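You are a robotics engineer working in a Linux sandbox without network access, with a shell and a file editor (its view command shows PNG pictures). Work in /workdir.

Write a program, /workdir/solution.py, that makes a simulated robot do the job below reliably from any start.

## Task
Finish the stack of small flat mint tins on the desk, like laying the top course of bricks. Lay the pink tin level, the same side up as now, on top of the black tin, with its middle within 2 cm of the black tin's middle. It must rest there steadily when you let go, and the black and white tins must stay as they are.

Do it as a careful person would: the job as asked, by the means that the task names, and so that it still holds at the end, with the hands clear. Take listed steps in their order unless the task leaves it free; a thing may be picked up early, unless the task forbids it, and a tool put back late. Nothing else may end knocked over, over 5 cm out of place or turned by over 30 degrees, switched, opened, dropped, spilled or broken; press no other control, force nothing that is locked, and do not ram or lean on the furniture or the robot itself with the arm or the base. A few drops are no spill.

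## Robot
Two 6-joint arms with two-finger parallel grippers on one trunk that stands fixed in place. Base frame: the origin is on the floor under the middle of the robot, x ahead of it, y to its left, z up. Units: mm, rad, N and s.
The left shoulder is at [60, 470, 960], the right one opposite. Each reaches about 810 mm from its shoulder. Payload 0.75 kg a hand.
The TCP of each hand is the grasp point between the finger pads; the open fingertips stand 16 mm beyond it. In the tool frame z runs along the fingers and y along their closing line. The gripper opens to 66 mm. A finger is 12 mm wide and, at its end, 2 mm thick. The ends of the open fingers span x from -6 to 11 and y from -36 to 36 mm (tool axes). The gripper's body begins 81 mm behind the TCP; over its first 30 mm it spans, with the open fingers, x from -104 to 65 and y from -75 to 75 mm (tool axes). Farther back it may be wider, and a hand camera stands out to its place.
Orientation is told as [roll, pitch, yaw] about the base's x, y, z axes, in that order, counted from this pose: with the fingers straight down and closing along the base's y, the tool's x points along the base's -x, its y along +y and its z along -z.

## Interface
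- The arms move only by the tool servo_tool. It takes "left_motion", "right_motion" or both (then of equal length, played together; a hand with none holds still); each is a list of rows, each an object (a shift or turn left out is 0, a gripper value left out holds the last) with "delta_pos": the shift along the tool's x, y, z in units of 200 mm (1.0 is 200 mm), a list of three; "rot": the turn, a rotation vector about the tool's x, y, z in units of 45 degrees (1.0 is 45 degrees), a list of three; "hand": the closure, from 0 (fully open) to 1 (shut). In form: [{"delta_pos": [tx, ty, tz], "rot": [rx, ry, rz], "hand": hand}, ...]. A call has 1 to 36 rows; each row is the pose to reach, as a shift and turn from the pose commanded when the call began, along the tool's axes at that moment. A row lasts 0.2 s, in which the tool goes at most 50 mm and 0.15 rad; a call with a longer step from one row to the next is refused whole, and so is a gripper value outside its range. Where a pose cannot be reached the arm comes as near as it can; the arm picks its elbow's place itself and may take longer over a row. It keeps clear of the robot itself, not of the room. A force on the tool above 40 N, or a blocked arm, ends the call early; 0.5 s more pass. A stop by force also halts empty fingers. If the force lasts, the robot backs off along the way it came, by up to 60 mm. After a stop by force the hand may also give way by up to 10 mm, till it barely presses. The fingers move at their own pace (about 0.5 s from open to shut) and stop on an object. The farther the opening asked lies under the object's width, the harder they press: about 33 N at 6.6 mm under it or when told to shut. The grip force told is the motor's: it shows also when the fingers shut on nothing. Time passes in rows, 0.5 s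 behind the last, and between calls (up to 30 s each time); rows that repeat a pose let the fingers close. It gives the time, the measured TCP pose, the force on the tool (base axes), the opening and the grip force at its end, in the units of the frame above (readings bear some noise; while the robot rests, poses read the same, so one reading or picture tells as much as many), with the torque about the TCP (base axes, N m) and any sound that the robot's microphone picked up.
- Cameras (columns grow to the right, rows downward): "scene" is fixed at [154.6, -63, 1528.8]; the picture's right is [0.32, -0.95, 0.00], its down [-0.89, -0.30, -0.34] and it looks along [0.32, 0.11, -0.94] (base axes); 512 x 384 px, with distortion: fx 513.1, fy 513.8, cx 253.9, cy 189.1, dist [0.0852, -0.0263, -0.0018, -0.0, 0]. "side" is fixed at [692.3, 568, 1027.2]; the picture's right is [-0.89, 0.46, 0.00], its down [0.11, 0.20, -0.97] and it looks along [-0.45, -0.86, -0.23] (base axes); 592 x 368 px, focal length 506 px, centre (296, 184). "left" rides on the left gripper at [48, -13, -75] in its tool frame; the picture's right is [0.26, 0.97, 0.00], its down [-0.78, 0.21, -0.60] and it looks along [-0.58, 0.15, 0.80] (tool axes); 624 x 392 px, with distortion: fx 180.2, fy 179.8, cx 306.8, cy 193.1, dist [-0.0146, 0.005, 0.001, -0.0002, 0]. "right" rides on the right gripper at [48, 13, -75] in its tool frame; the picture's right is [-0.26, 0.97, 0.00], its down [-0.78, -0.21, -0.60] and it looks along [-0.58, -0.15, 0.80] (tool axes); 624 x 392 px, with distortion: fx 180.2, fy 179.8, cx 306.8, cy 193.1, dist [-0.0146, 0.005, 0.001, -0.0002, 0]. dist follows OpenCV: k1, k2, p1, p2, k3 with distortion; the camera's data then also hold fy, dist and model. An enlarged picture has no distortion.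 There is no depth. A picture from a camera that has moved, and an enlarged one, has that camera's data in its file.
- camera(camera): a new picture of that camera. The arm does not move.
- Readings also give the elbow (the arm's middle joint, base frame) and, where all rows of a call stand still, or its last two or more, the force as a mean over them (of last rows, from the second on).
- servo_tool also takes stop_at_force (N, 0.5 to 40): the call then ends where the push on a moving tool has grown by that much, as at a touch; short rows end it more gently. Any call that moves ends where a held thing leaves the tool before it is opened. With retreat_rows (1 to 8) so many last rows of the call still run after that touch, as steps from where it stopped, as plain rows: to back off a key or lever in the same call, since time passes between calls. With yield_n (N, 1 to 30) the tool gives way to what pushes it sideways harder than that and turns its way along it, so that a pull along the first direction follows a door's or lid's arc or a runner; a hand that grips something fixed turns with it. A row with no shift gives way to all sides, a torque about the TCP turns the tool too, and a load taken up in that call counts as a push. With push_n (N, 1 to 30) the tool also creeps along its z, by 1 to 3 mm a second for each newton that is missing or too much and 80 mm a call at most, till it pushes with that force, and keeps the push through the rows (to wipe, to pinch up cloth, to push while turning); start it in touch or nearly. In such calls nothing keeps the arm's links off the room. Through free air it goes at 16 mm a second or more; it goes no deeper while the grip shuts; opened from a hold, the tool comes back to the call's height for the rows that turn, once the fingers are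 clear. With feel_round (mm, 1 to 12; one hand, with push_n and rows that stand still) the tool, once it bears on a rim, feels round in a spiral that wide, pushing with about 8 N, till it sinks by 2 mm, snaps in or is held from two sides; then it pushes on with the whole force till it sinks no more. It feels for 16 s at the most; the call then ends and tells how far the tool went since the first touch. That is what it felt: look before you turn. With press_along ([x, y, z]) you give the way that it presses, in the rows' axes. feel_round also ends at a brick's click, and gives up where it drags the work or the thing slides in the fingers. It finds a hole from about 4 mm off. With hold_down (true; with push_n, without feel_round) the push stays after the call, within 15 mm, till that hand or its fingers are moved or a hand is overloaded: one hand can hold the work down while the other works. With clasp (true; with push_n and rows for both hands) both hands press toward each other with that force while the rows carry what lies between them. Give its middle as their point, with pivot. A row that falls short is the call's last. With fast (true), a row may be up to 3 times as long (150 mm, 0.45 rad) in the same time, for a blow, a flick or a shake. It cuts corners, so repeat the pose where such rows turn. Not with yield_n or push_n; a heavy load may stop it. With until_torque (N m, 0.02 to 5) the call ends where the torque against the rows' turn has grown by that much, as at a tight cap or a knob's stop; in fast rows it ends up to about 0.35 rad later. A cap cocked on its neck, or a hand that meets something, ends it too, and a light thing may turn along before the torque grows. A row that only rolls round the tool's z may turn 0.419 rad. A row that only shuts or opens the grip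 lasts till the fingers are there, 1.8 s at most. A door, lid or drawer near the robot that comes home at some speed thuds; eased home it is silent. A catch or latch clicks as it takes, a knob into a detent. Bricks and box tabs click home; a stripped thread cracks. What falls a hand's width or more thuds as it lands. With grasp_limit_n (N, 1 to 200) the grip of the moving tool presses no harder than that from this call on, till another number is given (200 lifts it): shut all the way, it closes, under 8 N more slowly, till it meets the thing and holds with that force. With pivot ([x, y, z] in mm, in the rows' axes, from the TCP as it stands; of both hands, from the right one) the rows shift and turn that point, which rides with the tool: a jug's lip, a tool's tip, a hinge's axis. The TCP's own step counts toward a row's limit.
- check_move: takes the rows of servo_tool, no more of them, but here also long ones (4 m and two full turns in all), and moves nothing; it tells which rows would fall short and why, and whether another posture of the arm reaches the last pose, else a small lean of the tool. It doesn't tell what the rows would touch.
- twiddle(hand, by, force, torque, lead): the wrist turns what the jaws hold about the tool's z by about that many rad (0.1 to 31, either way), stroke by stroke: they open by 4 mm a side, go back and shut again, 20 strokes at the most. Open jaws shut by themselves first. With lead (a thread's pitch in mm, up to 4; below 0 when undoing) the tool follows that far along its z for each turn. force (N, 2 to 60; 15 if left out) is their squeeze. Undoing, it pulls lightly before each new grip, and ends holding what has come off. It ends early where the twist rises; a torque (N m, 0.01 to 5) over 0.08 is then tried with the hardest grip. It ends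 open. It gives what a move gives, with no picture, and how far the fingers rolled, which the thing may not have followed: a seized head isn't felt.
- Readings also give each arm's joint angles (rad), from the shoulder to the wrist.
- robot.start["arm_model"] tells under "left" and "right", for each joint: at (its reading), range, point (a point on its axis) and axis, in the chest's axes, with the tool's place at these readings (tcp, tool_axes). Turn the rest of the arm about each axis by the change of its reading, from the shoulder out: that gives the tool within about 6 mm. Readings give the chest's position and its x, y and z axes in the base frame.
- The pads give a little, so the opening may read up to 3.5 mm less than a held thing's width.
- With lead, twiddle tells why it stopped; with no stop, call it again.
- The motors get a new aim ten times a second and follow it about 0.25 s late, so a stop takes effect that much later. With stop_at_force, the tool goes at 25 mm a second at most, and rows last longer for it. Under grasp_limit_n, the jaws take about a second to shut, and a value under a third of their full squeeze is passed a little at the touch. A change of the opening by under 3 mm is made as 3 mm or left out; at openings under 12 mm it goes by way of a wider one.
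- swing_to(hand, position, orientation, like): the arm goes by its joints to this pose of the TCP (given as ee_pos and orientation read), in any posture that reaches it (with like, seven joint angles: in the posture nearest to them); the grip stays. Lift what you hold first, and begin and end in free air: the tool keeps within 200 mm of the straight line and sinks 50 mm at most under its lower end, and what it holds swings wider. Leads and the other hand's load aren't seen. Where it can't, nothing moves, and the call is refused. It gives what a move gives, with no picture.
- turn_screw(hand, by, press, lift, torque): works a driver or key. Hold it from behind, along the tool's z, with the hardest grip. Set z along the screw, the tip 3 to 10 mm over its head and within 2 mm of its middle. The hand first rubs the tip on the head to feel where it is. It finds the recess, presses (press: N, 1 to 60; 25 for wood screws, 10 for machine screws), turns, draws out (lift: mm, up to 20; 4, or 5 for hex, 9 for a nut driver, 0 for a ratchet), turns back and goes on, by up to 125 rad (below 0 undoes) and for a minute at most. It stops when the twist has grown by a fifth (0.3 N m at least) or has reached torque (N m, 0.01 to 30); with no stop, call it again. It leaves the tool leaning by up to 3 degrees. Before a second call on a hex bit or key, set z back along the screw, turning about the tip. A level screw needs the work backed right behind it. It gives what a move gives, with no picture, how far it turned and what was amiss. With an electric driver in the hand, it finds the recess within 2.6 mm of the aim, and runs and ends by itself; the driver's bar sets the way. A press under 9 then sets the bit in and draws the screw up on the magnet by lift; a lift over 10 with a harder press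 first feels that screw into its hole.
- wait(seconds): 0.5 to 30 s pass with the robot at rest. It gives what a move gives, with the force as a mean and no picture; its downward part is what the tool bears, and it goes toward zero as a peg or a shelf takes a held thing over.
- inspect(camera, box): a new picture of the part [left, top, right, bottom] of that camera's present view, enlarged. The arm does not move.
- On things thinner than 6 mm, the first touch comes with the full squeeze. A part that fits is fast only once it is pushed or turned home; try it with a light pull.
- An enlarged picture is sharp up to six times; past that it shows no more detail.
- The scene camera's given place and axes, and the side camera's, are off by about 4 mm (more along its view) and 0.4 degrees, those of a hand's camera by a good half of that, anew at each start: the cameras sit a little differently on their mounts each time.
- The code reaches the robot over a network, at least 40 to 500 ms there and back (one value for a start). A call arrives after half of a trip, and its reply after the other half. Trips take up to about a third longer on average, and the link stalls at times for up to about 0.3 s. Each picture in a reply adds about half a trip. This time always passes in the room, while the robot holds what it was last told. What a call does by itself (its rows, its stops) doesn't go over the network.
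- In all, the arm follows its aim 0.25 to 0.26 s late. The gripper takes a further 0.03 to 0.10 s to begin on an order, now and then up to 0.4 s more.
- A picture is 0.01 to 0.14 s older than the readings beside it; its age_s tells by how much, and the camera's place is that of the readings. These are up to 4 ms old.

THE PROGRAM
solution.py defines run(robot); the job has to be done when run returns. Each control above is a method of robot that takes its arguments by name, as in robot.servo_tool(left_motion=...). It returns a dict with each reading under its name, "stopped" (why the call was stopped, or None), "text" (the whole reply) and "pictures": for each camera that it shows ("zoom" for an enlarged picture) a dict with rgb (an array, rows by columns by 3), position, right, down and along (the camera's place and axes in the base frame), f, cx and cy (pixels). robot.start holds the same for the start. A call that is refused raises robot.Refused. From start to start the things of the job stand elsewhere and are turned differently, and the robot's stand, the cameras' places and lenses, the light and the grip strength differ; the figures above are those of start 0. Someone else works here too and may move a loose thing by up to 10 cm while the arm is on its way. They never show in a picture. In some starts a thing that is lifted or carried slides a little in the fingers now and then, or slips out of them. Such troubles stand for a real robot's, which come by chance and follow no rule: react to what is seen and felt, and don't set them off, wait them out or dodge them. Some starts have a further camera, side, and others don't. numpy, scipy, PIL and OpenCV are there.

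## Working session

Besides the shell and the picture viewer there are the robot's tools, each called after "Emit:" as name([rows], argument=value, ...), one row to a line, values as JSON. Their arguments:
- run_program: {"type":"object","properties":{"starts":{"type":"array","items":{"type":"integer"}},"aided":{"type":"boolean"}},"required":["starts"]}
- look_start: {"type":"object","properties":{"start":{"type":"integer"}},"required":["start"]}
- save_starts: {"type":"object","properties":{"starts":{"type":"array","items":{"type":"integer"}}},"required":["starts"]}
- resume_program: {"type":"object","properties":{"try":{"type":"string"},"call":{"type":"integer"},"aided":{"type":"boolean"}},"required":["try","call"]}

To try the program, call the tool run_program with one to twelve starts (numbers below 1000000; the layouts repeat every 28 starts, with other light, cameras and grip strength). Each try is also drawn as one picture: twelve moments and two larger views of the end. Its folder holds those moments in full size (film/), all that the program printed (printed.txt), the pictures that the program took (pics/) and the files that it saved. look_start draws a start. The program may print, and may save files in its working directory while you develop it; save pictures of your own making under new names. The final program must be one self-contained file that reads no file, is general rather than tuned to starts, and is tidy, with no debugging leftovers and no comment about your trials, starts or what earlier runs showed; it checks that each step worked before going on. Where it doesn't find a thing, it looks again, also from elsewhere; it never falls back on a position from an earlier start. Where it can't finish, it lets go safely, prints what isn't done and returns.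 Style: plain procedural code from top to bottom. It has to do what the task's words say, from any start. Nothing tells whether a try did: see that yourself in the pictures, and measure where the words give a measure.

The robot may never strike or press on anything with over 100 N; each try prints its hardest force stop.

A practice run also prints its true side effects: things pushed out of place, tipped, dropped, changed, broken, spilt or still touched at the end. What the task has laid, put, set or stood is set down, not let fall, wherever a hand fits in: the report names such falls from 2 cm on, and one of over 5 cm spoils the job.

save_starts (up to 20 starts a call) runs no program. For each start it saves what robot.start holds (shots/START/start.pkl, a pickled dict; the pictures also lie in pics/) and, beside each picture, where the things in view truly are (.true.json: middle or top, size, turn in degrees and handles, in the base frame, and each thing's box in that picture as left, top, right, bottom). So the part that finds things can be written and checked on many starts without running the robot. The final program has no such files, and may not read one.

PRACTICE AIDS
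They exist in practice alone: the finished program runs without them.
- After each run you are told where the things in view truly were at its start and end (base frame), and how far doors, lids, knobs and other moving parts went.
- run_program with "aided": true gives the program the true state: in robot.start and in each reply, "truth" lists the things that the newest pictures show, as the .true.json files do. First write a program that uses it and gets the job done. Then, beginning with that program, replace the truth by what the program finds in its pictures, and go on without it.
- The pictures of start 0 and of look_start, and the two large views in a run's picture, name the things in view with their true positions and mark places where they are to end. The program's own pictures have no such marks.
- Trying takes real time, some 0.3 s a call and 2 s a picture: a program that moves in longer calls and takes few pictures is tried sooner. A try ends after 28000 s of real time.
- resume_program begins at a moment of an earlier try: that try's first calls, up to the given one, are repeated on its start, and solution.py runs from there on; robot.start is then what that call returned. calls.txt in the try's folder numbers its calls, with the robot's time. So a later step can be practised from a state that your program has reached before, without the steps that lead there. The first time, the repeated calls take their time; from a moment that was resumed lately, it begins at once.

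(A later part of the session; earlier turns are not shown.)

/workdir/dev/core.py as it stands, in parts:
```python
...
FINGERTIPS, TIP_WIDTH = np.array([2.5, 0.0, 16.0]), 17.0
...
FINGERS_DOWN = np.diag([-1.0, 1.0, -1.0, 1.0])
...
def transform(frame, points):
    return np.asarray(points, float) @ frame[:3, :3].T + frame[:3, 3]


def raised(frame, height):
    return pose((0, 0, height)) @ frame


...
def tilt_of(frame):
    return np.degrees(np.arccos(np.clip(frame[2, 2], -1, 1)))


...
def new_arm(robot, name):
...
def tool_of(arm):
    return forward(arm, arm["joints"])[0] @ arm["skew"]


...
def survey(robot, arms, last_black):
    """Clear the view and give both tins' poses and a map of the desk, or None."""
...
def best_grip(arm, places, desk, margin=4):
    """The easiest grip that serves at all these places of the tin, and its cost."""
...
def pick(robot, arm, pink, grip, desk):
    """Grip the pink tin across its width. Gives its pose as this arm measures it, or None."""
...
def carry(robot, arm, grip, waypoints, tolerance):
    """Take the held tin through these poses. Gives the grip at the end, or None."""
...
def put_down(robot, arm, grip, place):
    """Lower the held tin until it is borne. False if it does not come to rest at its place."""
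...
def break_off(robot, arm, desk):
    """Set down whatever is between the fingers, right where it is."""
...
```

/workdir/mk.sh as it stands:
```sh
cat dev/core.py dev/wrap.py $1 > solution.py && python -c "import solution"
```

View /workdir/runs/032_start280002/film.png

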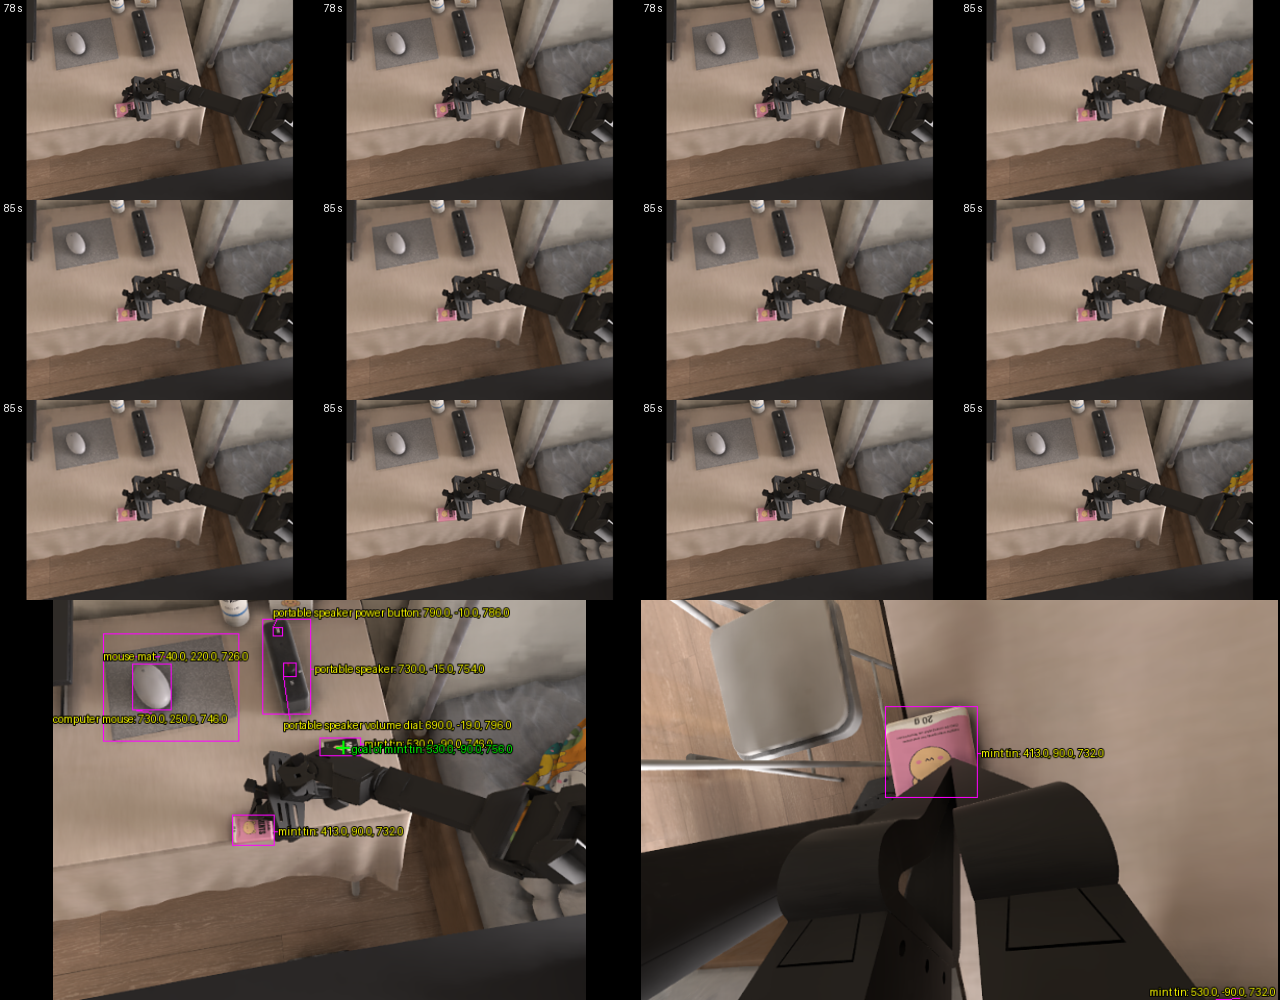

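```bash
cd /workdir && cat > dev/x_depth.py <<'EOF'


def _run(robot):
    arms = [new_arm(robot, "left"), new_arm(robot, "right")]
    out = []
    found = None
    for k in range(12):
        if found is None:
            found = survey(robot, arms, None)
            if found is None: break
            pink, black, desk = found
            arm, grip0, c = min(((a, *best_grip(a, [pink], desk)) for a in arms), key=lambda o: o[2])
            if grip0 is None: break
        dz = (0, -2.5, 3)[k % 3]
        grip = raised(grip0, dz)
        seen = pick(robot, arm, pink, grip, desk)
        if seen is None:
            out.append('nopick'); found = None; continue
        d = transform(inv(seen) @ tool_of(arm), FINGERTIPS)[2]
        g = carry(robot, arm, grip, [raised(seen, 24)], 7.0)
        ok = g is not None and put_down(robot, arm, g, seen)
        out.append(f"{dz:+.0f}:{d:.1f}:{'ok' if ok else 'SLIP-lift' if g is None else 'SLIP-later'}")
        if not ok:
            break_off(robot, arm, desk); found = None
        pink = seen
    print(arm["name"], round(tilt_of(grip0 @ FINGERS_DOWN)) if grip0 is not None else None, *out)
EOF
sh mk.sh dev/x_depth.py && echo built
```

```text
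built
```

Emit:
run_program(starts=[280002,280012,280003,257,51,280007], aided=true)

```text
start 280002: the program ran to its end; ended at 505 s after 303 calls; force stops 0; side effects: none; picture: runs/033_start280002/film.png
truly, at the start (base frame, mm): mint tin middle [431.0, 94.0, 732.0], turned 180.0 degrees; mint tin middle [530.0, -90.0, 746.0], turned 180.0 degrees; mint tin middle [530.0, -90.0, 732.0], turned 180.0 degrees; portable speaker volume dial middle [690.0, -19.0, 796.0], turned to 0.0 degrees (shut 0.0, open 180.0); portable speaker middle [730.0, -15.0, 754.0], turned -175.0 degrees; computer mouse middle [730.0, 250.0, 746.0], turned -160.0 degrees; mouse mat middle [740.0, 220.0, 726.0], turned -176.0 degrees; portable speaker power button middle [790.0, -10.0, 786.0], slid to -0.0 (shut 0.0, open 2.0)
truly, at the end (base frame, mm): mint tin middle [439.0, 16.0, 732.0], turned -177.0 degrees; mint tin middle [530.0, -90.0, 746.0], turned 180.0 degrees; mint tin middle [530.0, -90.0, 732.0], turned 180.0 degrees; portable speaker volume dial middle [690.0, -19.0, 796.0], turned to 0.0 degrees (shut 0.0, open 180.0); portable speaker middle [730.0, -15.0, 754.0], turned -175.0 degrees; portable speaker power button middle [790.0, -10.0, 786.0], slid to -0.0 (shut 0.0, open 2.0); mouse mat middle [740.0, 220.0, 726.0], turned -176.0 degrees; computer mouse middle [730.0, 250.0, 746.0], turned -160.0 degrees
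truly, parts that move: portable speaker volume dial turns from 0 (shut) to 180 (open) degrees: 0 at the start, 0 to 0 on the way, 0 at the end; portable speaker power button slides from 0 (shut) to 2 (open) mm: -0 at the start, -0 to -0 on the way, -0 at the end; hair clip jaw turns from 0 (shut) to 30 (open) degrees: -0 at the start, -0 to -0 on the way, -0 at the end
left 15 +0:-9.4:ok -2:-11.7:SLIP-lift nopick +0:-4.0:ok -2:-11.4:ok +3:-6.9:ok +0:-10.5:ok -2:-11.2:ok +3:-4.3:SLIP-lift +0:-7.3:ok -2:-10.9:ok +3:-7.8:ok

start 280012: the program ran to its end; ended at 511 s after 306 calls; force stops 0; side effects: none; picture: runs/033_start280012/film.png
truly, at the start (base frame, mm): mint tin middle [541.0, 29.0, 732.0], turned 180.0 degrees; mint tin middle [480.0, -90.0, 746.0], turned 180.0 degrees; mint tin middle [480.0, -90.0, 732.0], turned 180.0 degrees; portable speaker volume dial middle [640.0, -19.0, 796.0], turned to 0.0 degrees (shut 0.0, open 180.0); computer mouse middle [680.0, 250.0, 746.0], turned -160.0 degrees; mouse mat middle [690.0, 220.0, 726.0], turned -176.0 degrees; portable speaker middle [680.0, -15.0, 754.0], turned -175.0 degrees; portable speaker power button middle [740.0, -10.0, 786.0], slid to -0.0 (shut 0.0, open 2.0)
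truly, at the end (base frame, mm): mint tin middle [564.0, 96.0, 732.0], turned -180.0 degrees; mint tin middle [480.0, -90.0, 746.0], turned 180.0 degrees; portable speaker volume dial middle [640.0, -19.0, 796.0], turned to 0.0 degrees (shut 0.0, open 180.0); portable speaker middle [680.0, -15.0, 754.0], turned -175.0 degrees; mouse mat middle [691.0, 220.0, 726.0], turned -176.0 degrees; computer mouse middle [681.0, 250.0, 746.0], turned -160.0 degrees; portable speaker power button middle [740.0, -10.0, 786.0], slid to -0.0 (shut 0.0, open 2.0); mint tin middle [480.0, -90.0, 732.0], turned 180.0 degrees; lens rinse bottle middle [840.0, 70.0, 807.0], turned -100.0 degrees; cotton pad box middle [850.0, -50.0, 772.0], turned -100.0 degrees; laptop stand middle [729.0, 510.0, 789.0], turned -90.0 degrees; laptop middle [737.0, 510.0, 848.0], turned -90.0 degrees; laptop lid middle [736.0, 510.0, 859.0], turned to -0.0 degrees (shut 0.0, open 115.0)
truly, parts that move: portable speaker volume dial turns from 0 (shut) to 180 (open) degrees: 0 at the start, 0 to 0 on the way, 0 at the end; portable speaker power button slides from 0 (shut) to 2 (open) mm: -0 at the start, -0 to -0 on the way, -0 at the end; hair clip jaw turns from 0 (shut) to 30 (open) degrees: -0 at the start, -0 to -0 on the way, -0 at the end; laptop lid turns from 0 (shut) to 115 (open) degrees: -0 at the start, -0 to -0 on the way, -0 at the end
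left 30 nopick -2:-10.5:ok +3:-2.0:ok +0:-7.4:ok -2:-8.8:ok +3:-4.0:SLIP-later +0:-6.2:ok -2:-9.4:ok +3:-5.0:ok +0:-5.6:ok -2:-9.7:ok +3:-2.0:ok

start 280003: the program ran to its end; ended at 470 s after 308 calls; force stops 0; side effects: none; picture: runs/033_start280003/film.png
truly, at the start (base frame, mm): mint tin middle [480.0, 97.0, 732.0], turned -180.0 degrees; mint tin middle [480.0, -90.0, 746.0], turned -180.0 degrees; mint tin middle [480.0, -90.0, 732.0], turned -180.0 degrees; portable speaker volume dial middle [640.0, -18.0, 796.0], turned to 0.0 degrees (shut 0.0, open 180.0); portable speaker middle [680.0, -15.0, 754.0], turned -175.0 degrees; computer mouse middle [680.0, 250.0, 746.0], turned -160.0 degrees; mouse mat middle [690.0, 220.0, 726.0], turned -176.0 degrees; portable speaker power button middle [740.0, -10.0, 786.0], slid to -0.0 (shut 0.0, open 2.0)
truly, at the end (base frame, mm): mint tin middle [484.0, 101.0, 732.0], turned -176.0 degrees; mint tin middle [480.0, -90.0, 746.0], turned -180.0 degrees; mint tin middle [480.0, -90.0, 732.0], turned -180.0 degrees; portable speaker volume dial middle [640.0, -18.0, 796.0], turned to 0.0 degrees (shut 0.0, open 180.0); portable speaker middle [680.0, -15.0, 754.0], turned -175.0 degrees; mouse mat middle [690.0, 220.0, 726.0], turned -176.0 degrees; computer mouse middle [680.0, 250.0, 746.0], turned -160.0 degrees; portable speaker power button middle [740.0, -10.0, 786.0], slid to -0.0 (shut 0.0, open 2.0); lens rinse bottle middle [840.0, 70.0, 807.0], turned -100.0 degrees; cotton pad box middle [850.0, -50.0, 772.0], turned -100.0 degrees
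truly, parts that move: portable speaker volume dial turns from 0 (shut) to 180 (open) degrees: 0 at the start, 0 to 0 on the way, 0 at the end; portable speaker power button slides from 0 (shut) to 2 (open) mm: -0 at the start, -0 to -0 on the way, -0 at the end; hair clip jaw turns from 0 (shut) to 30 (open) degrees: -0 at the start, -0 to -0 on the way, -0 at the end
left 15 +0:-10.9:ok -2:-10.7:ok +3:-6.1:ok +0:-11.0:ok -2:-11.6:ok +3:-5.6:ok +0:-9.2:ok -2:-9.8:ok +3:-6.4:ok +0:-8.7:SLIP-lift -2:-12.2:ok +3:-4.3:ok

start 257: the program ran to its end; ended at 558 s after 312 calls; force stops 0; side effects: none; picture: runs/033_start257/film.png
truly, at the start (base frame, mm): mint tin middle [602.0, 166.0, 732.0], turned 180.0 degrees; mint tin middle [530.0, -90.0, 746.0], turned 180.0 degrees; cup lid middle [460.0, 770.0, 894.0], turned 180.0 degrees; takeaway cup middle [460.0, 770.0, 805.0], turned 180.0 degrees; bottle cap middle [540.0, 650.0, 876.0], turned 180.0 degrees; drinking bottle middle [540.0, 650.0, 806.0], turned 180.0 degrees; hair clip jaw middle [451.0, 610.0, 732.0], turned to -0.0 degrees (shut 0.0, open 30.0); mint tin middle [530.0, -90.0, 732.0], turned 180.0 degrees; small card box middle [570.0, 800.0, 767.0], turned -150.0 degrees; portable speaker volume dial middle [690.0, -19.0, 796.0], turned to 0.0 degrees (shut 0.0, open 180.0); desk lamp head middle [750.0, 785.0, 1045.0], turned to 48.0 degrees (shut 0.0, open 60.0)
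truly, at the end (base frame, mm): mint tin middle [572.0, 245.0, 732.0], turned -176.0 degrees; mint tin middle [530.0, -90.0, 746.0], turned 180.0 degrees; computer mouse middle [730.0, 250.0, 746.0], turned -160.0 degrees; mouse mat middle [740.0, 220.0, 726.0], turned -176.0 degrees; portable speaker volume dial middle [690.0, -19.0, 796.0], turned to 0.0 degrees (shut 0.0, open 180.0); portable speaker middle [730.0, -15.0, 754.0], turned -175.0 degrees; laptop stand middle [779.0, 510.0, 789.0], turned -90.0 degrees; portable speaker power button middle [790.0, -10.0, 786.0], slid to -0.0 (shut 0.0, open 2.0); laptop middle [787.0, 510.0, 848.0], turned -90.0 degrees; laptop lid middle [786.0, 510.0, 859.0], turned to -0.0 degrees (shut 0.0, open 115.0); mint tin middle [530.0, -90.0, 732.0], turned 180.0 degrees; lens rinse bottle middle [890.0, 70.0, 807.0], turned -100.0 degrees; hair clip jaw middle [451.0, 610.0, 732.0], turned to -0.0 degrees (shut 0.0, open 30.0); drinking bottle middle [540.0, 650.0, 806.0], turned 180.0 degrees; bottle cap middle [540.0, 650.0, 876.0], turned 180.0 degrees; cotton pad box middle [900.0, -50.0, 772.0], turned -100.0 degrees
truly, parts that move: hair clip jaw turns from 0 (shut) to 30 (open) degrees: -0 at the start, -0 to -0 on the way, -0 at the end; portable speaker volume dial turns from 0 (shut) to 180 (open) degrees: 0 at the start, 0 to 0 on the way, 0 at the end; desk lamp head turns from 0 (shut) to 60 (open) degrees: 48 at the start, 48 to 48 on the way, 48 at the end; portable speaker power button slides from 0 (shut) to 2 (open) mm: -0 at the start, -0 to -0 on the way, -0 at the end; laptop lid turns from 0 (shut) to 115 (open) degrees: -0 at the start, -0 to -0 on the way, -0 at the end
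left 15 nopick -2:-11.9:ok +3:-7.0:ok +0:-7.1:ok -2:-11.6:ok +3:-7.0:ok +0:-8.2:ok -2:-12.2:ok +3:-6.9:ok +0:-9.8:ok -2:-11.4:ok +3:-5.2:ok

start 51: the program ran to its end; ended at 485 s after 306 calls; force stops 0; side effects: none; picture: runs/033_start51/film.png
truly, at the start (base frame, mm): mint tin middle [499.0, 10.0, 732.0], turned 180.0 degrees; mint tin middle [480.0, -90.0, 746.0], turned 180.0 degrees; mint tin middle [480.0, -90.0, 732.0], turned 180.0 degrees; portable speaker volume dial middle [640.0, -19.0, 796.0], turned to 0.0 degrees (shut 0.0, open 180.0); portable speaker middle [680.0, -15.0, 754.0], turned -175.0 degrees
truly, at the end (base frame, mm): mint tin middle [521.0, 91.0, 732.0], turned 177.0 degrees; mint tin middle [480.0, -90.0, 746.0], turned 180.0 degrees; portable speaker volume dial middle [640.0, -19.0, 796.0], turned to 0.0 degrees (shut 0.0, open 180.0); mint tin middle [480.0, -90.0, 732.0], turned 180.0 degrees; portable speaker middle [680.0, -15.0, 754.0], turned -175.0 degrees; mouse mat middle [690.0, 220.0, 726.0], turned -176.0 degrees; computer mouse middle [680.0, 250.0, 746.0], turned -160.0 degrees; portable speaker power button middle [740.0, -10.0, 786.0], slid to -0.0 (shut 0.0, open 2.0); lens rinse bottle middle [840.0, 70.0, 807.0], turned -100.0 degrees; cotton pad box middle [850.0, -50.0, 772.0], turned -100.0 degrees
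truly, parts that move: portable speaker volume dial turns from 0 (shut) to 180 (open) degrees: 0 at the start, 0 to 0 on the way, 0 at the end; hair clip jaw turns from 0 (shut) to 30 (open) degrees: -0 at the start, -0 to -0 on the way, -0 at the end; portable speaker power button slides from 0 (shut) to 2 (open) mm: -0 at the start, -0 to -0 on the way, -0 at the end
left 25 nopick -2:-12.3:ok +3:-2.9:ok +0:-5.5:ok -2:-11.1:ok +3:-5.5:ok +0:-7.8:ok -2:-11.4:ok +3:-2.9:ok +0:-7.9:ok -2:-8.5:ok +3:-6.1:ok

start 280007: the program ran to its end; ended at 537 s after 330 calls; force stops 0; side effects: none; picture: runs/033_start280007/film.png
truly, at the start (base frame, mm): mint tin middle [546.0, 137.0, 732.0], turned 180.0 degrees; mint tin middle [530.0, -90.0, 746.0], turned 180.0 degrees; mint tin middle [530.0, -90.0, 732.0], turned 180.0 degrees; portable speaker volume dial middle [690.0, -19.0, 796.0], turned to 0.0 degrees (shut 0.0, open 180.0); computer mouse middle [730.0, 250.0, 746.0], turned -160.0 degrees; mouse mat middle [740.0, 220.0, 726.0], turned -176.0 degrees; portable speaker middle [730.0, -15.0, 754.0], turned -175.0 degrees
truly, at the end (base frame, mm): mint tin middle [521.0, 124.0, 732.0], turned 167.0 degrees; mint tin middle [530.0, -90.0, 746.0], turned 180.0 degrees; mint tin middle [530.0, -90.0, 732.0], turned 180.0 degrees; portable speaker volume dial middle [690.0, -19.0, 796.0], turned to 0.0 degrees (shut 0.0, open 180.0); mouse mat middle [740.0, 220.0, 726.0], turned -176.0 degrees; computer mouse middle [730.0, 250.0, 746.0], turned -160.0 degrees; portable speaker middle [730.0, -15.0, 754.0], turned -175.0 degrees; portable speaker power button middle [790.0, -10.0, 786.0], slid to -0.0 (shut 0.0, open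 2.0); lens rinse bottle middle [890.0, 70.0, 807.0], turned -100.0 degrees; cotton pad box middle [900.0, -50.0, 772.0], turned -100.0 degrees
truly, parts that move: portable speaker volume dial turns from 0 (shut) to 180 (open) degrees: 0 at the start, 0 to 0 on the way, 0 at the end; portable speaker power button slides from 0 (shut) to 2 (open) mm: -0 at the start, -0 to -0 on the way, -0 at the end; laptop lid turns from 0 (shut) to 115 (open) degrees: -0 at the start, -0 to -0 on the way, -0 at the end
left 15 +0:-7.5:ok -2:-10.9:ok +3:-5.9:ok +0:-8.5:ok -2:-9.1:ok +3:-4.3:ok +0:-8.9:ok -2:-10.2:ok +3:-3.6:ok +0:-9.5:ok -2:-9.9:SLIP-lift +3:-5.5:ok
```

```bash
cd /workdir && cp dev/core.py solution.py && cmp solution.py runs/026_start280012/solution.py && echo "final file restored"
```

```text
final file restored
```

Emit:
run_program(starts=[560001,560005,560009,560011,560013,560015,560017,560020,560021,560022,560023,560026])

```text
start 560001: the program ran to its end; ended at 126 s after 66 calls; force stops 0; side effects: none; picture: runs/034_start560001/film.png
truly, at the start (base frame, mm): mint tin middle [545.0, -66.0, 732.0], turned 180.0 degrees; mint tin middle [480.0, -90.0, 746.0], turned 180.0 degrees; mint tin middle [480.0, -90.0, 732.0], turned 180.0 degrees; portable speaker volume dial middle [640.0, -19.0, 796.0], turned to 0.0 degrees (shut 0.0, open 180.0); portable speaker middle [680.0, -15.0, 754.0], turned -175.0 degrees
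truly, at the end (base frame, mm): mint tin middle [480.0, -91.0, 760.0], turned 180.0 degrees; mint tin middle [480.0, -90.0, 746.0], turned 180.0 degrees; hair clip jaw middle [401.0, 610.0, 732.0], turned to -0.0 degrees (shut 0.0, open 30.0); hair clip middle [400.0, 610.0, 728.0], turned -150.0 degrees; drinking bottle middle [490.0, 650.0, 806.0], turned 180.0 degrees; cup lid middle [410.0, 770.0, 894.0], turned 180.0 degrees; takeaway cup middle [410.0, 770.0, 805.0], turned 180.0 degrees
truly, parts that move: portable speaker volume dial turns from 0 (shut) to 180 (open) degrees: 0 at the start, 0 to 0 on the way, 0 at the end; hair clip jaw turns from 0 (shut) to 30 (open) degrees: -0 at the start, -0 to -0 on the way, -0 at the end; portable speaker power button slides from 0 (shut) to 2 (open) mm: -0 at the start, -0 to -0 on the way, -0 at the end
Done: the pink tin lies on the black tin.

start 560005: the program ran to its end; ended at 219 s after 113 calls; force stops 0; side effects: none; picture: runs/034_start560005/film.png
truly, at the start (base frame, mm): mint tin middle [602.0, 166.0, 732.0], turned 180.0 degrees; mint tin middle [530.0, -90.0, 746.0], turned 180.0 degrees; mint tin middle [530.0, -90.0, 732.0], turned 180.0 degrees; computer mouse middle [730.0, 250.0, 746.0], turned -160.0 degrees; mouse mat middle [740.0, 220.0, 726.0], turned -176.0 degrees; portable speaker volume dial middle [690.0, -19.0, 796.0], turned to 0.0 degrees (shut 0.0, open 180.0); hair clip jaw middle [451.0, 610.0, 732.0], turned to -0.0 degrees (shut 0.0, open 30.0); bottle cap middle [540.0, 650.0, 876.0], turned 180.0 degrees; hair clip middle [450.0, 610.0, 728.0], turned -150.0 degrees
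truly, at the end (base frame, mm): mint tin middle [524.0, -90.0, 760.0], turned -179.0 degrees; mint tin middle [530.0, -89.0, 746.0], turned -179.0 degrees; bottle cap middle [540.0, 650.0, 876.0], turned 180.0 degrees; hair clip jaw middle [451.0, 610.0, 732.0], turned to -0.0 degrees (shut 0.0, open 30.0); hair clip middle [450.0, 610.0, 728.0], turned -150.0 degrees; drinking bottle middle [540.0, 650.0, 806.0], turned 180.0 degrees; cup lid middle [460.0, 770.0, 894.0], turned 180.0 degrees
truly, parts that move: portable speaker volume dial turns from 0 (shut) to 180 (open) degrees: 0 at the start, 0 to 0 on the way, 0 at the end; hair clip jaw turns from 0 (shut) to 30 (open) degrees: -0 at the start, -0 to -0 on the way, -0 at the end; portable speaker power button slides from 0 (shut) to 2 (open) mm: -0 at the start, -0 to -0 on the way, -0 at the end; laptop lid turns from 0 (shut) to 115 (open) degrees: -0 at the start, -0 to -0 on the way, -0 at the end
Done: the pink tin lies on the black tin.

start 560009: the program ran to its end; ended at 156 s after 88 calls; force stops 0; side effects: none; picture: runs/034_start560009/film.png
truly, at the start (base frame, mm): mint tin middle [500.0, 193.0, 732.0], turned 180.0 degrees; mint tin middle [480.0, -90.0, 746.0], turned 180.0 degrees; mint tin middle [480.0, -90.0, 732.0], turned 180.0 degrees; portable speaker volume dial middle [640.0, -19.0, 796.0], turned to 0.0 degrees (shut 0.0, open 180.0); portable speaker middle [680.0, -15.0, 754.0], turned -175.0 degrees; computer mouse middle [680.0, 250.0, 746.0], turned -160.0 degrees; mouse mat middle [690.0, 220.0, 726.0], turned -176.0 degrees
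truly, at the end (base frame, mm): mint tin middle [481.0, -89.0, 760.0], turned 179.0 degrees; mint tin middle [480.0, -89.0, 746.0], turned 179.0 degrees; bottle cap middle [490.0, 650.0, 876.0], turned 180.0 degrees; hair clip jaw middle [401.0, 610.0, 732.0], turned to -0.0 degrees (shut 0.0, open 30.0); hair clip middle [400.0, 610.0, 728.0], turned -150.0 degrees; drinking bottle middle [490.0, 650.0, 806.0], turned 180.0 degrees; cup lid middle [410.0, 770.0, 894.0], turned 180.0 degrees; takeaway cup middle [410.0, 770.0, 805.0], turned 180.0 degrees; mint tin middle [480.0, -90.0, 732.0], turned 180.0 degrees
truly, parts that move: portable speaker volume dial turns from 0 (shut) to 180 (open) degrees: 0 at the start, 0 to 0 on the way, 0 at the end; hair clip jaw turns from 0 (shut) to 30 (open) degrees: -0 at the start, -0 to -0 on the way, -0 at the end; portable speaker power button slides from 0 (shut) to 2 (open) mm: -0 at the start, -0 to -0 on the way, -0 at the end; laptop lid turns from 0 (shut) to 115 (open) degrees: -0 at the start, -0 to -0 on the way, -0 at the end
Done: the pink tin lies on the black tin.

start 560011: the program ran to its end; ended at 198 s after 107 calls; force stops 0; side effects: none; picture: runs/034_start560011/film.png
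truly, at the start (base frame, mm): mint tin middle [589.0, 141.0, 732.0], turned 180.0 degrees; mint tin middle [530.0, -90.0, 746.0], turned 180.0 degrees; mint tin middle [530.0, -90.0, 732.0], turned 180.0 degrees; portable speaker volume dial middle [690.0, -19.0, 796.0], turned to 0.0 degrees (shut 0.0, open 180.0); computer mouse middle [730.0, 250.0, 746.0], turned -160.0 degrees
truly, at the end (base frame, mm): mint tin middle [531.0, -89.0, 760.0], turned 180.0 degrees; mint tin middle [530.0, -88.0, 746.0], turned 179.0 degrees; bottle cap middle [540.0, 650.0, 876.0], turned 180.0 degrees; hair clip jaw middle [451.0, 610.0, 732.0], turned to -0.0 degrees (shut 0.0, open 30.0); hair clip middle [450.0, 610.0, 728.0], turned -150.0 degrees; drinking bottle middle [540.0, 650.0, 806.0], turned 180.0 degrees; cup lid middle [460.0, 770.0, 894.0], turned 180.0 degrees
truly, parts that move: portable speaker volume dial turns from 0 (shut) to 180 (open) degrees: 0 at the start, 0 to 0 on the way, 0 at the end; hair clip jaw turns from 0 (shut) to 30 (open) degrees: -0 at the start, -0 to -0 on the way, -0 at the end; portable speaker power button slides from 0 (shut) to 2 (open) mm: -0 at the start, -0 to -0 on the way, -0 at the end; laptop lid turns from 0 (shut) to 115 (open) degrees: -0 at the start, -0 to -0 on the way, -0 at the end
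Done: the pink tin lies on the black tin.

start 560013: the program ran to its end; ended at 182 s after 93 calls; force stops 0; side effects: none; picture: runs/034_start560013/film.png
truly, at the start (base frame, mm): mint tin middle [509.0, 199.0, 732.0], turned 180.0 degrees; mint tin middle [530.0, -90.0, 746.0], turned 180.0 degrees; mint tin middle [530.0, -90.0, 732.0], turned 180.0 degrees; computer mouse middle [730.0, 250.0, 746.0], turned -160.0 degrees; mouse mat middle [740.0, 220.0, 726.0], turned -176.0 degrees; hair clip jaw middle [451.0, 610.0, 732.0], turned to -0.0 degrees (shut 0.0, open 30.0); hair clip middle [450.0, 610.0, 728.0], turned -150.0 degrees; portable speaker volume dial middle [690.0, -19.0, 796.0], turned to 0.0 degrees (shut 0.0, open 180.0); bottle cap middle [540.0, 650.0, 876.0], turned 180.0 degrees
truly, at the end (base frame, mm): mint tin middle [529.0, -88.0, 760.0], turned -180.0 degrees; mint tin middle [530.0, -90.0, 746.0], turned -180.0 degrees; bottle cap middle [540.0, 650.0, 876.0], turned 180.0 degrees; hair clip jaw middle [451.0, 610.0, 732.0], turned to -0.0 degrees (shut 0.0, open 30.0); hair clip middle [450.0, 610.0, 728.0], turned -150.0 degrees; drinking bottle middle [540.0, 650.0, 806.0], turned 180.0 degrees; cup lid middle [460.0, 770.0, 894.0], turned 180.0 degrees
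truly, parts that move: hair clip jaw turns from 0 (shut) to 30 (open) degrees: -0 at the start, -0 to -0 on the way, -0 at the end; portable speaker volume dial turns from 0 (shut) to 180 (open) degrees: 0 at the start, 0 to 0 on the way, 0 at the end; portable speaker power button slides from 0 (shut) to 2 (open) mm: -0 at the start, -0 to -0 on the way, -0 at the end; laptop lid turns from 0 (shut) to 115 (open) degrees: -0 at the start, -0 to -0 on the way, -0 at the end
Done: the pink tin lies on the black tin.

start 560015: the program ran to its end; ended at 149 s after 88 calls; force stops 0; side effects: none; picture: runs/034_start560015/film.png
truly, at the start (base frame, mm): mint tin middle [537.0, 143.0, 732.0], turned 180.0 degrees; mint tin middle [530.0, -90.0, 746.0], turned 180.0 degrees; mint tin middle [530.0, -90.0, 732.0], turned 180.0 degrees; portable speaker volume dial middle [690.0, -19.0, 796.0], turned to 0.0 degrees (shut 0.0, open 180.0); portable speaker middle [730.0, -15.0, 754.0], turned -175.0 degrees
truly, at the end (base frame, mm): mint tin middle [533.0, -89.0, 760.0], turned 179.0 degrees; mint tin middle [531.0, -89.0, 746.0], turned 179.0 degrees; bottle cap middle [540.0, 650.0, 876.0], turned 180.0 degrees; hair clip jaw middle [451.0, 610.0, 732.0], turned to -0.0 degrees (shut 0.0, open 30.0); hair clip middle [450.0, 610.0, 728.0], turned -150.0 degrees; drinking bottle middle [540.0, 650.0, 806.0], turned 180.0 degrees; cup lid middle [460.0, 770.0, 894.0], turned 180.0 degrees
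truly, parts that move: portable speaker volume dial turns from 0 (shut) to 180 (open) degrees: 0 at the start, 0 to 0 on the way, 0 at the end; hair clip jaw turns from 0 (shut) to 30 (open) degrees: -0 at the start, -0 to -0 on the way, -0 at the end; portable speaker power button slides from 0 (shut) to 2 (open) mm: -0 at the start, -0 to -0 on the way, -0 at the end; laptop lid turns from 0 (shut) to 115 (open) degrees: -0 at the start, -0 to -0 on the way, -0 at the end
Done: the pink tin lies on the black tin.

start 560017: the program ran to its end; ended at 135 s after 85 calls; force stops 0; side effects: none; picture: runs/034_start560017/film.png
truly, at the start (base frame, mm): mint tin middle [550.0, 112.0, 732.0], turned 180.0 degrees; mint tin middle [530.0, -90.0, 746.0], turned 180.0 degrees; mint tin middle [530.0, -90.0, 732.0], turned 180.0 degrees; portable speaker volume dial middle [690.0, -19.0, 796.0], turned to 0.0 degrees (shut 0.0, open 180.0); portable speaker middle [730.0, -15.0, 754.0], turned -175.0 degrees
truly, at the end (base frame, mm): mint tin middle [532.0, -91.0, 760.0], turned 180.0 degrees; mint tin middle [530.0, -90.0, 746.0], turned 179.0 degrees; hair clip middle [450.0, 610.0, 728.0], turned -150.0 degrees; drinking bottle middle [540.0, 650.0, 806.0], turned 180.0 degrees; cup lid middle [460.0, 770.0, 894.0], turned 180.0 degrees; takeaway cup middle [460.0, 770.0, 805.0], turned 180.0 degrees
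truly, parts that move: portable speaker volume dial turns from 0 (shut) to 180 (open) degrees: 0 at the start, 0 to 0 on the way, 0 at the end; portable speaker power button slides from 0 (shut) to 2 (open) mm: -0 at the start, -0 to -0 on the way, -0 at the end
Done: the pink tin lies on the black tin.

start 560020: the program ran to its end; ended at 175 s after 93 calls; force stops 0; side effects: none; picture: runs/034_start560020/film.png
truly, at the start (base frame, mm): mint tin middle [507.0, 188.0, 732.0], turned -180.0 degrees; mint tin middle [480.0, -90.0, 746.0], turned -180.0 degrees; mint tin middle [480.0, -90.0, 732.0], turned -180.0 degrees; computer mouse middle [680.0, 250.0, 746.0], turned -160.0 degrees; mouse mat middle [690.0, 220.0, 726.0], turned -176.0 degrees; portable speaker volume dial middle [640.0, -18.0, 796.0], turned to 0.0 degrees (shut 0.0, open 180.0); bottle cap middle [490.0, 650.0, 876.0], turned 180.0 degrees; laptop lid middle [736.0, 510.0, 859.0], turned to -0.0 degrees (shut 0.0, open 115.0); laptop middle [737.0, 510.0, 848.0], turned -90.0 degrees; laptop stand middle [729.0, 510.0, 789.0], turned -90.0 degrees; hair clip jaw middle [401.0, 610.0, 732.0], turned to -0.0 degrees (shut 0.0, open 30.0); hair clip middle [400.0, 610.0, 728.0], turned -150.0 degrees; drinking bottle middle [490.0, 650.0, 806.0], turned 180.0 degrees; portable speaker middle [680.0, -15.0, 754.0], turned -175.0 degrees; portable speaker power button middle [740.0, -10.0, 786.0], slid to -0.0 (shut 0.0, open 2.0)
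truly, at the end (base frame, mm): mint tin middle [481.0, -90.0, 760.0], turned 180.0 degrees; mint tin middle [480.0, -89.0, 746.0], turned 179.0 degrees; bottle cap middle [490.0, 650.0, 876.0], turned 180.0 degrees; hair clip jaw middle [401.0, 610.0, 732.0], turned to -0.0 degrees (shut 0.0, open 30.0); hair clip middle [400.0, 610.0, 728.0], turned -150.0 degrees; drinking bottle middle [490.0, 650.0, 806.0], turned 180.0 degrees; takeaway cup middle [410.0, 770.0, 805.0], turned 180.0 degrees; mint tin middle [480.0, -90.0, 732.0], turned 180.0 degrees
truly, parts that move: portable speaker volume dial turns from 0 (shut) to 180 (open) degrees: 0 at the start, 0 to 0 on the way, 0 at the end; laptop lid turns from 0 (shut) to 115 (open) degrees: -0 at the start, -0 to -0 on the way, -0 at the end; hair clip jaw turns from 0 (shut) to 30 (open) degrees: -0 at the start, -0 to -0 on the way, -0 at the end; portable speaker power button slides from 0 (shut) to 2 (open) mm: -0 at the start, -0 to -0 on the way, -0 at the end
Done: the pink tin lies on the black tin.

start 560021: the program ran to its end; ended at 186 s after 90 calls; force stops 0; side effects: none; picture: runs/034_start560021/film.png
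truly, at the start (base frame, mm): mint tin middle [517.0, 208.0, 732.0], turned 180.0 degrees; mint tin middle [530.0, -90.0, 746.0], turned 180.0 degrees; mint tin middle [530.0, -90.0, 732.0], turned 180.0 degrees; portable speaker volume dial middle [690.0, -19.0, 796.0], turned to 0.0 degrees (shut 0.0, open 180.0); computer mouse middle [730.0, 250.0, 746.0], turned -160.0 degrees
truly, at the end (base frame, mm): mint tin middle [531.0, -88.0, 760.0], turned 180.0 degrees; mint tin middle [530.0, -89.0, 746.0], turned 179.0 degrees; hair clip jaw middle [451.0, 610.0, 732.0], turned to -0.0 degrees (shut 0.0, open 30.0); hair clip middle [450.0, 610.0, 728.0], turned -150.0 degrees; drinking bottle middle [540.0, 650.0, 806.0], turned 180.0 degrees; cup lid middle [460.0, 770.0, 894.0], turned 180.0 degrees
truly, parts that move: portable speaker volume dial turns from 0 (shut) to 180 (open) degrees: 0 at the start, 0 to 0 on the way, 0 at the end; hair clip jaw turns from 0 (shut) to 30 (open) degrees: -0 at the start, -0 to -0 on the way, -0 at the end; portable speaker power button slides from 0 (shut) to 2 (open) mm: -0 at the start, -0 to -0 on the way, -0 at the end; laptop lid turns from 0 (shut) to 115 (open) degrees: -0 at the start, -0 to -0 on the way, -0 at the end
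Done: the pink tin lies on the black tin.

start 560022: the program ran to its end; ended at 96 s after 46 calls; force stops 0; side effects: none; picture: runs/034_start560022/film.png
truly, at the start (base frame, mm): mint tin middle [410.0, 113.0, 732.0], turned 180.0 degrees; mint tin middle [530.0, -90.0, 746.0], turned 180.0 degrees; mint tin middle [530.0, -90.0, 732.0], turned 180.0 degrees; computer mouse middle [730.0, 250.0, 746.0], turned -160.0 degrees; mouse mat middle [740.0, 220.0, 726.0], turned -176.0 degrees; portable speaker volume dial middle [690.0, -19.0, 796.0], turned to 0.0 degrees (shut 0.0, open 180.0); bottle cap middle [540.0, 650.0, 876.0], turned 180.0 degrees; hair clip jaw middle [451.0, 610.0, 732.0], turned to -0.0 degrees (shut 0.0, open 30.0); hair clip middle [450.0, 610.0, 728.0], turned -150.0 degrees; laptop lid middle [786.0, 510.0, 859.0], turned to -0.0 degrees (shut 0.0, open 115.0); laptop middle [787.0, 510.0, 848.0], turned -90.0 degrees; laptop stand middle [779.0, 510.0, 789.0], turned -90.0 degrees; drinking bottle middle [540.0, 650.0, 806.0], turned 180.0 degrees; portable speaker middle [730.0, -15.0, 754.0], turned -175.0 degrees; portable speaker power button middle [790.0, -10.0, 786.0], slid to -0.0 (shut 0.0, open 2.0)
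truly, at the end (base frame, mm): mint tin middle [530.0, -89.0, 760.0], turned -180.0 degrees; mint tin middle [530.0, -89.0, 746.0], turned 180.0 degrees; bottle cap middle [540.0, 650.0, 876.0], turned 180.0 degrees; hair clip jaw middle [451.0, 610.0, 732.0], turned to -0.0 degrees (shut 0.0, open 30.0); hair clip middle [450.0, 610.0, 728.0], turned -150.0 degrees; drinking bottle middle [540.0, 650.0, 806.0], turned 180.0 degrees; cup lid middle [460.0, 770.0, 894.0], turned 180.0 degrees; takeaway cup middle [460.0, 770.0, 805.0], turned 180.0 degrees
truly, parts that move: portable speaker volume dial turns from 0 (shut) to 180 (open) degrees: 0 at the start, 0 to 0 on the way, 0 at the end; hair clip jaw turns from 0 (shut) to 30 (open) degrees: -0 at the start, -0 to -0 on the way, -0 at the end; laptop lid turns from 0 (shut) to 115 (open) degrees: -0 at the start, -0 to -0 on the way, -0 at the end; portable speaker power button slides from 0 (shut) to 2 (open) mm: -0 at the start, -0 to -0 on the way, -0 at the end
Done: the pink tin lies on the black tin.

start 560023: the program ran to its end; ended at 71 s after 42 calls; force stops 0; side effects: none; picture: runs/034_start560023/film.png
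truly, at the start (base frame, mm): mint tin middle [499.0, 10.0, 732.0], turned 180.0 degrees; mint tin middle [480.0, -90.0, 746.0], turned 180.0 degrees; mint tin middle [480.0, -90.0, 732.0], turned 180.0 degrees; portable speaker volume dial middle [640.0, -19.0, 796.0], turned to 0.0 degrees (shut 0.0, open 180.0); computer mouse middle [680.0, 250.0, 746.0], turned -160.0 degrees; portable speaker middle [680.0, -15.0, 754.0], turned -175.0 degrees; mouse mat middle [690.0, 220.0, 726.0], turned -176.0 degrees; portable speaker power button middle [740.0, -10.0, 786.0], slid to -0.0 (shut 0.0, open 2.0)
truly, at the end (base frame, mm): mint tin middle [479.0, -91.0, 760.0], turned -180.0 degrees; mint tin middle [480.0, -90.0, 746.0], turned 180.0 degrees; bottle cap middle [490.0, 650.0, 876.0], turned 180.0 degrees; hair clip jaw middle [401.0, 610.0, 732.0], turned to -0.0 degrees (shut 0.0, open 30.0); hair clip middle [400.0, 610.0, 728.0], turned -150.0 degrees; drinking bottle middle [490.0, 650.0, 806.0], turned 180.0 degrees; cup lid middle [410.0, 770.0, 894.0], turned 180.0 degrees; takeaway cup middle [410.0, 770.0, 805.0], turned 180.0 degrees; mint tin middle [480.0, -90.0, 732.0], turned 180.0 degrees
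truly, parts that move: portable speaker volume dial turns from 0 (shut) to 180 (open) degrees: 0 at the start, 0 to 0 on the way, 0 at the end; portable speaker power button slides from 0 (shut) to 2 (open) mm: -0 at the start, -0 to -0 on the way, -0 at the end; hair clip jaw turns from 0 (shut) to 30 (open) degrees: -0 at the start, -0 to -0 on the way, -0 at the end
Done: the pink tin lies on the black tin.

start 560026: the program ran to its end; ended at 126 s after 78 calls; force stops 0; side effects: none; picture: runs/034_start560026/film.png
truly, at the start (base frame, mm): mint tin middle [534.0, 82.0, 732.0], turned 180.0 degrees; mint tin middle [530.0, -90.0, 746.0], turned 180.0 degrees; mint tin middle [530.0, -90.0, 732.0], turned 180.0 degrees; computer mouse middle [730.0, 250.0, 746.0], turned -160.0 degrees; portable speaker volume dial middle [690.0, -19.0, 796.0], turned to 0.0 degrees (shut 0.0, open 180.0); mouse mat middle [740.0, 220.0, 726.0], turned -176.0 degrees; portable speaker middle [730.0, -15.0, 754.0], turned -175.0 degrees; portable speaker power button middle [790.0, -10.0, 786.0], slid to -0.0 (shut 0.0, open 2.0)
truly, at the end (base frame, mm): mint tin middle [526.0, -90.0, 760.0], turned -179.0 degrees; mint tin middle [530.0, -90.0, 746.0], turned 180.0 degrees; bottle cap middle [540.0, 650.0, 876.0], turned 180.0 degrees; hair clip jaw middle [451.0, 610.0, 732.0], turned to -0.0 degrees (shut 0.0, open 30.0); hair clip middle [450.0, 610.0, 728.0], turned -150.0 degrees; drinking bottle middle [540.0, 650.0, 806.0], turned 180.0 degrees
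truly, parts that move: portable speaker volume dial turns from 0 (shut) to 180 (open) degrees: 0 at the start, 0 to 0 on the way, 0 at the end; portable speaker power button slides from 0 (shut) to 2 (open) mm: -0 at the start, -0 to -0 on the way, -0 at the end; hair clip jaw turns from 0 (shut) to 30 (open) degrees: -0 at the start, -0 to -0 on the way, -0 at the end
Done: the pink tin lies on the black tin.
```

```bash
cd /workdir && cmp solution.py dev/core.py && for r in runs/034_*; do printf "%s" ${r#runs/034_start}; awk '{c=substr($4,1,1); if(c=="c") printf " "; if(NR>2) printf "%s", c} END{print ""}' $r/calls.txt | sed 's/cii//g' | cut -c1-220; done
```

```text
560001 sissisissssssssssss ssisisisisssisisiisisissssssisssss ii
560005 sissisisiss ssisisisisisssissss ssisisisisssisisissssssisssss sissisisisisssisiisisssssssssisssss ii
560009 sissisisiss ssisisisisssisisissssssisssss sissisisisisssisiisissssssisssss ii
560011 sissisisiss ssisissssssss ssisisisisssisisisssssssisssss sissisisisisssisiisissssssssisssss ii
560013 sissisisiss ssisisisisisisssisisissssssisssss sissisisisisssisiisisssssssisssss ii
560015 sissisisisisssisisisssssssssisssss sissisisisisisisisssisiisisssssssssisssss ii
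560017 sissisisisisssisisissssssisssss sissisisisisisssisisiissisissssssssisssss ii
560020 sissisiss ssisisisisssissisisssssssssisssss sissisisisisssisisiisisssssssisssss ii
560021 sissisisiss ssisisisisssisisisssssssisssss sissisisisisssisiisisssssssisssss ii
560022 sissisisisissssissiisissssssssisssss ii
560023 sissisisisisssisiisissssssisssss ii
560026 sissisisisisssisisissssssisssss sissisisisisssisiisissssssssisssss ii
```

```bash
cd /workdir && python - <<'EOF'
import glob,cv2,numpy as np
ims=[]
for r in sorted(glob.glob('runs/026_*')+glob.glob('runs/034_*')):
    fs=sorted(glob.glob(r+'/pics/*.png')); i=max(k for k,f in enumerate(fs) if 'scene' in f)
    im=cv2.resize(cv2.imread(fs[i+1]),(150,150),interpolation=cv2.INTER_AREA)
    cv2.putText(im,r.split('start')[1],(2,12),0,0.45,(0,0,0),1); ims.append(im)
cv2.imwrite('v/final.png',np.vstack([np.hstack(ims[i:i+8]) for i in range(0,24,8)]))
cv2.imwrite('v/final_slips.png',np.vstack([cv2.imread(f'runs/{r}/film.png')[:600] for r in ('034_start560005','026_start280003')]))
EOF
cmp solution.py runs/034_start560001/solution.py && echo same
```

```text
same
```

View /workdir/v/final.png

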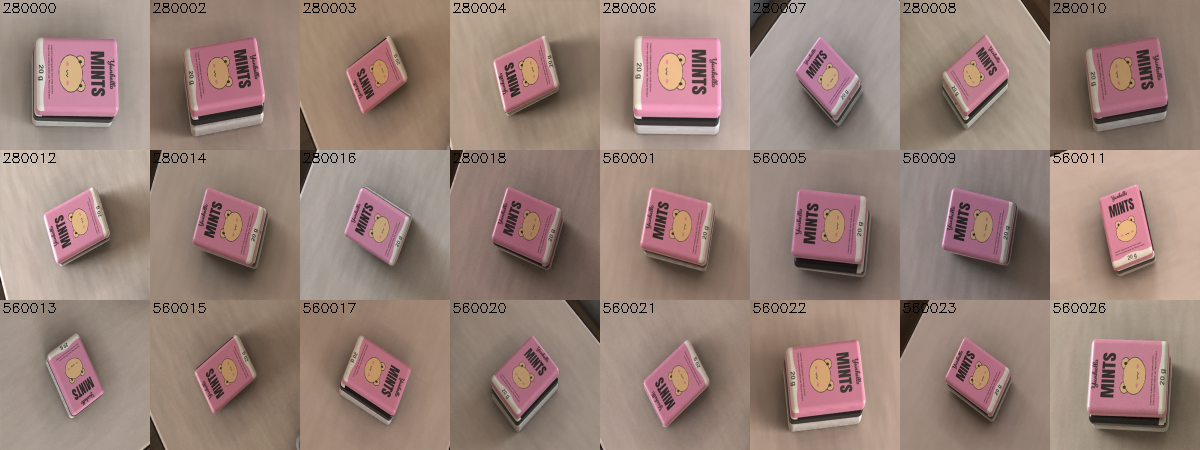

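View /workdir/v/final_slips.png

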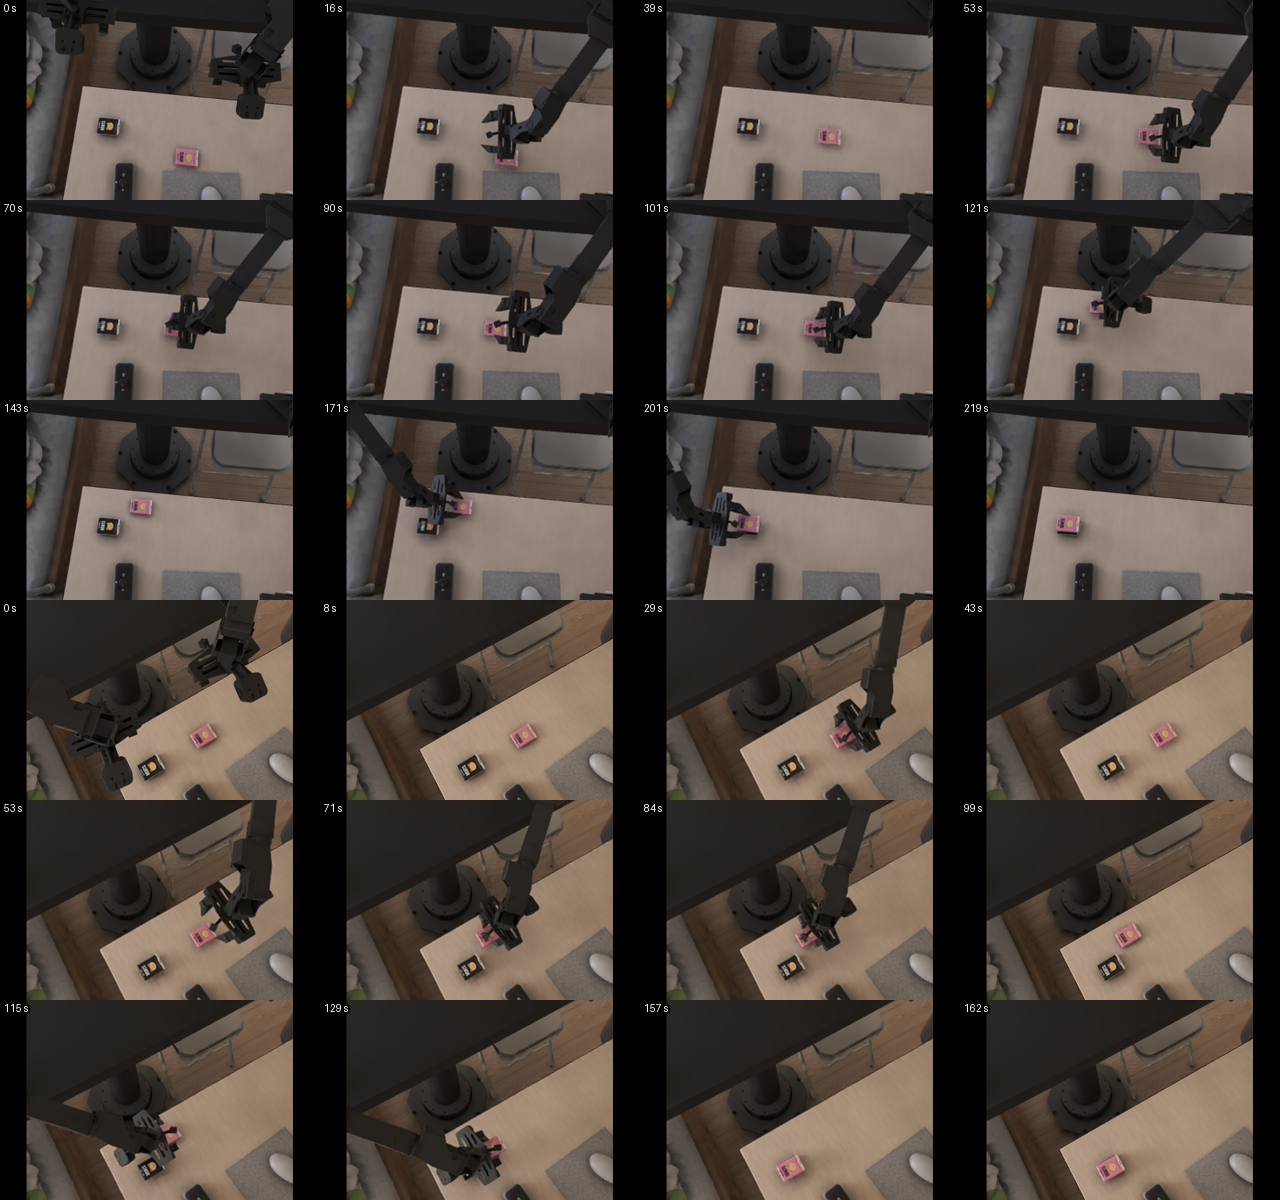

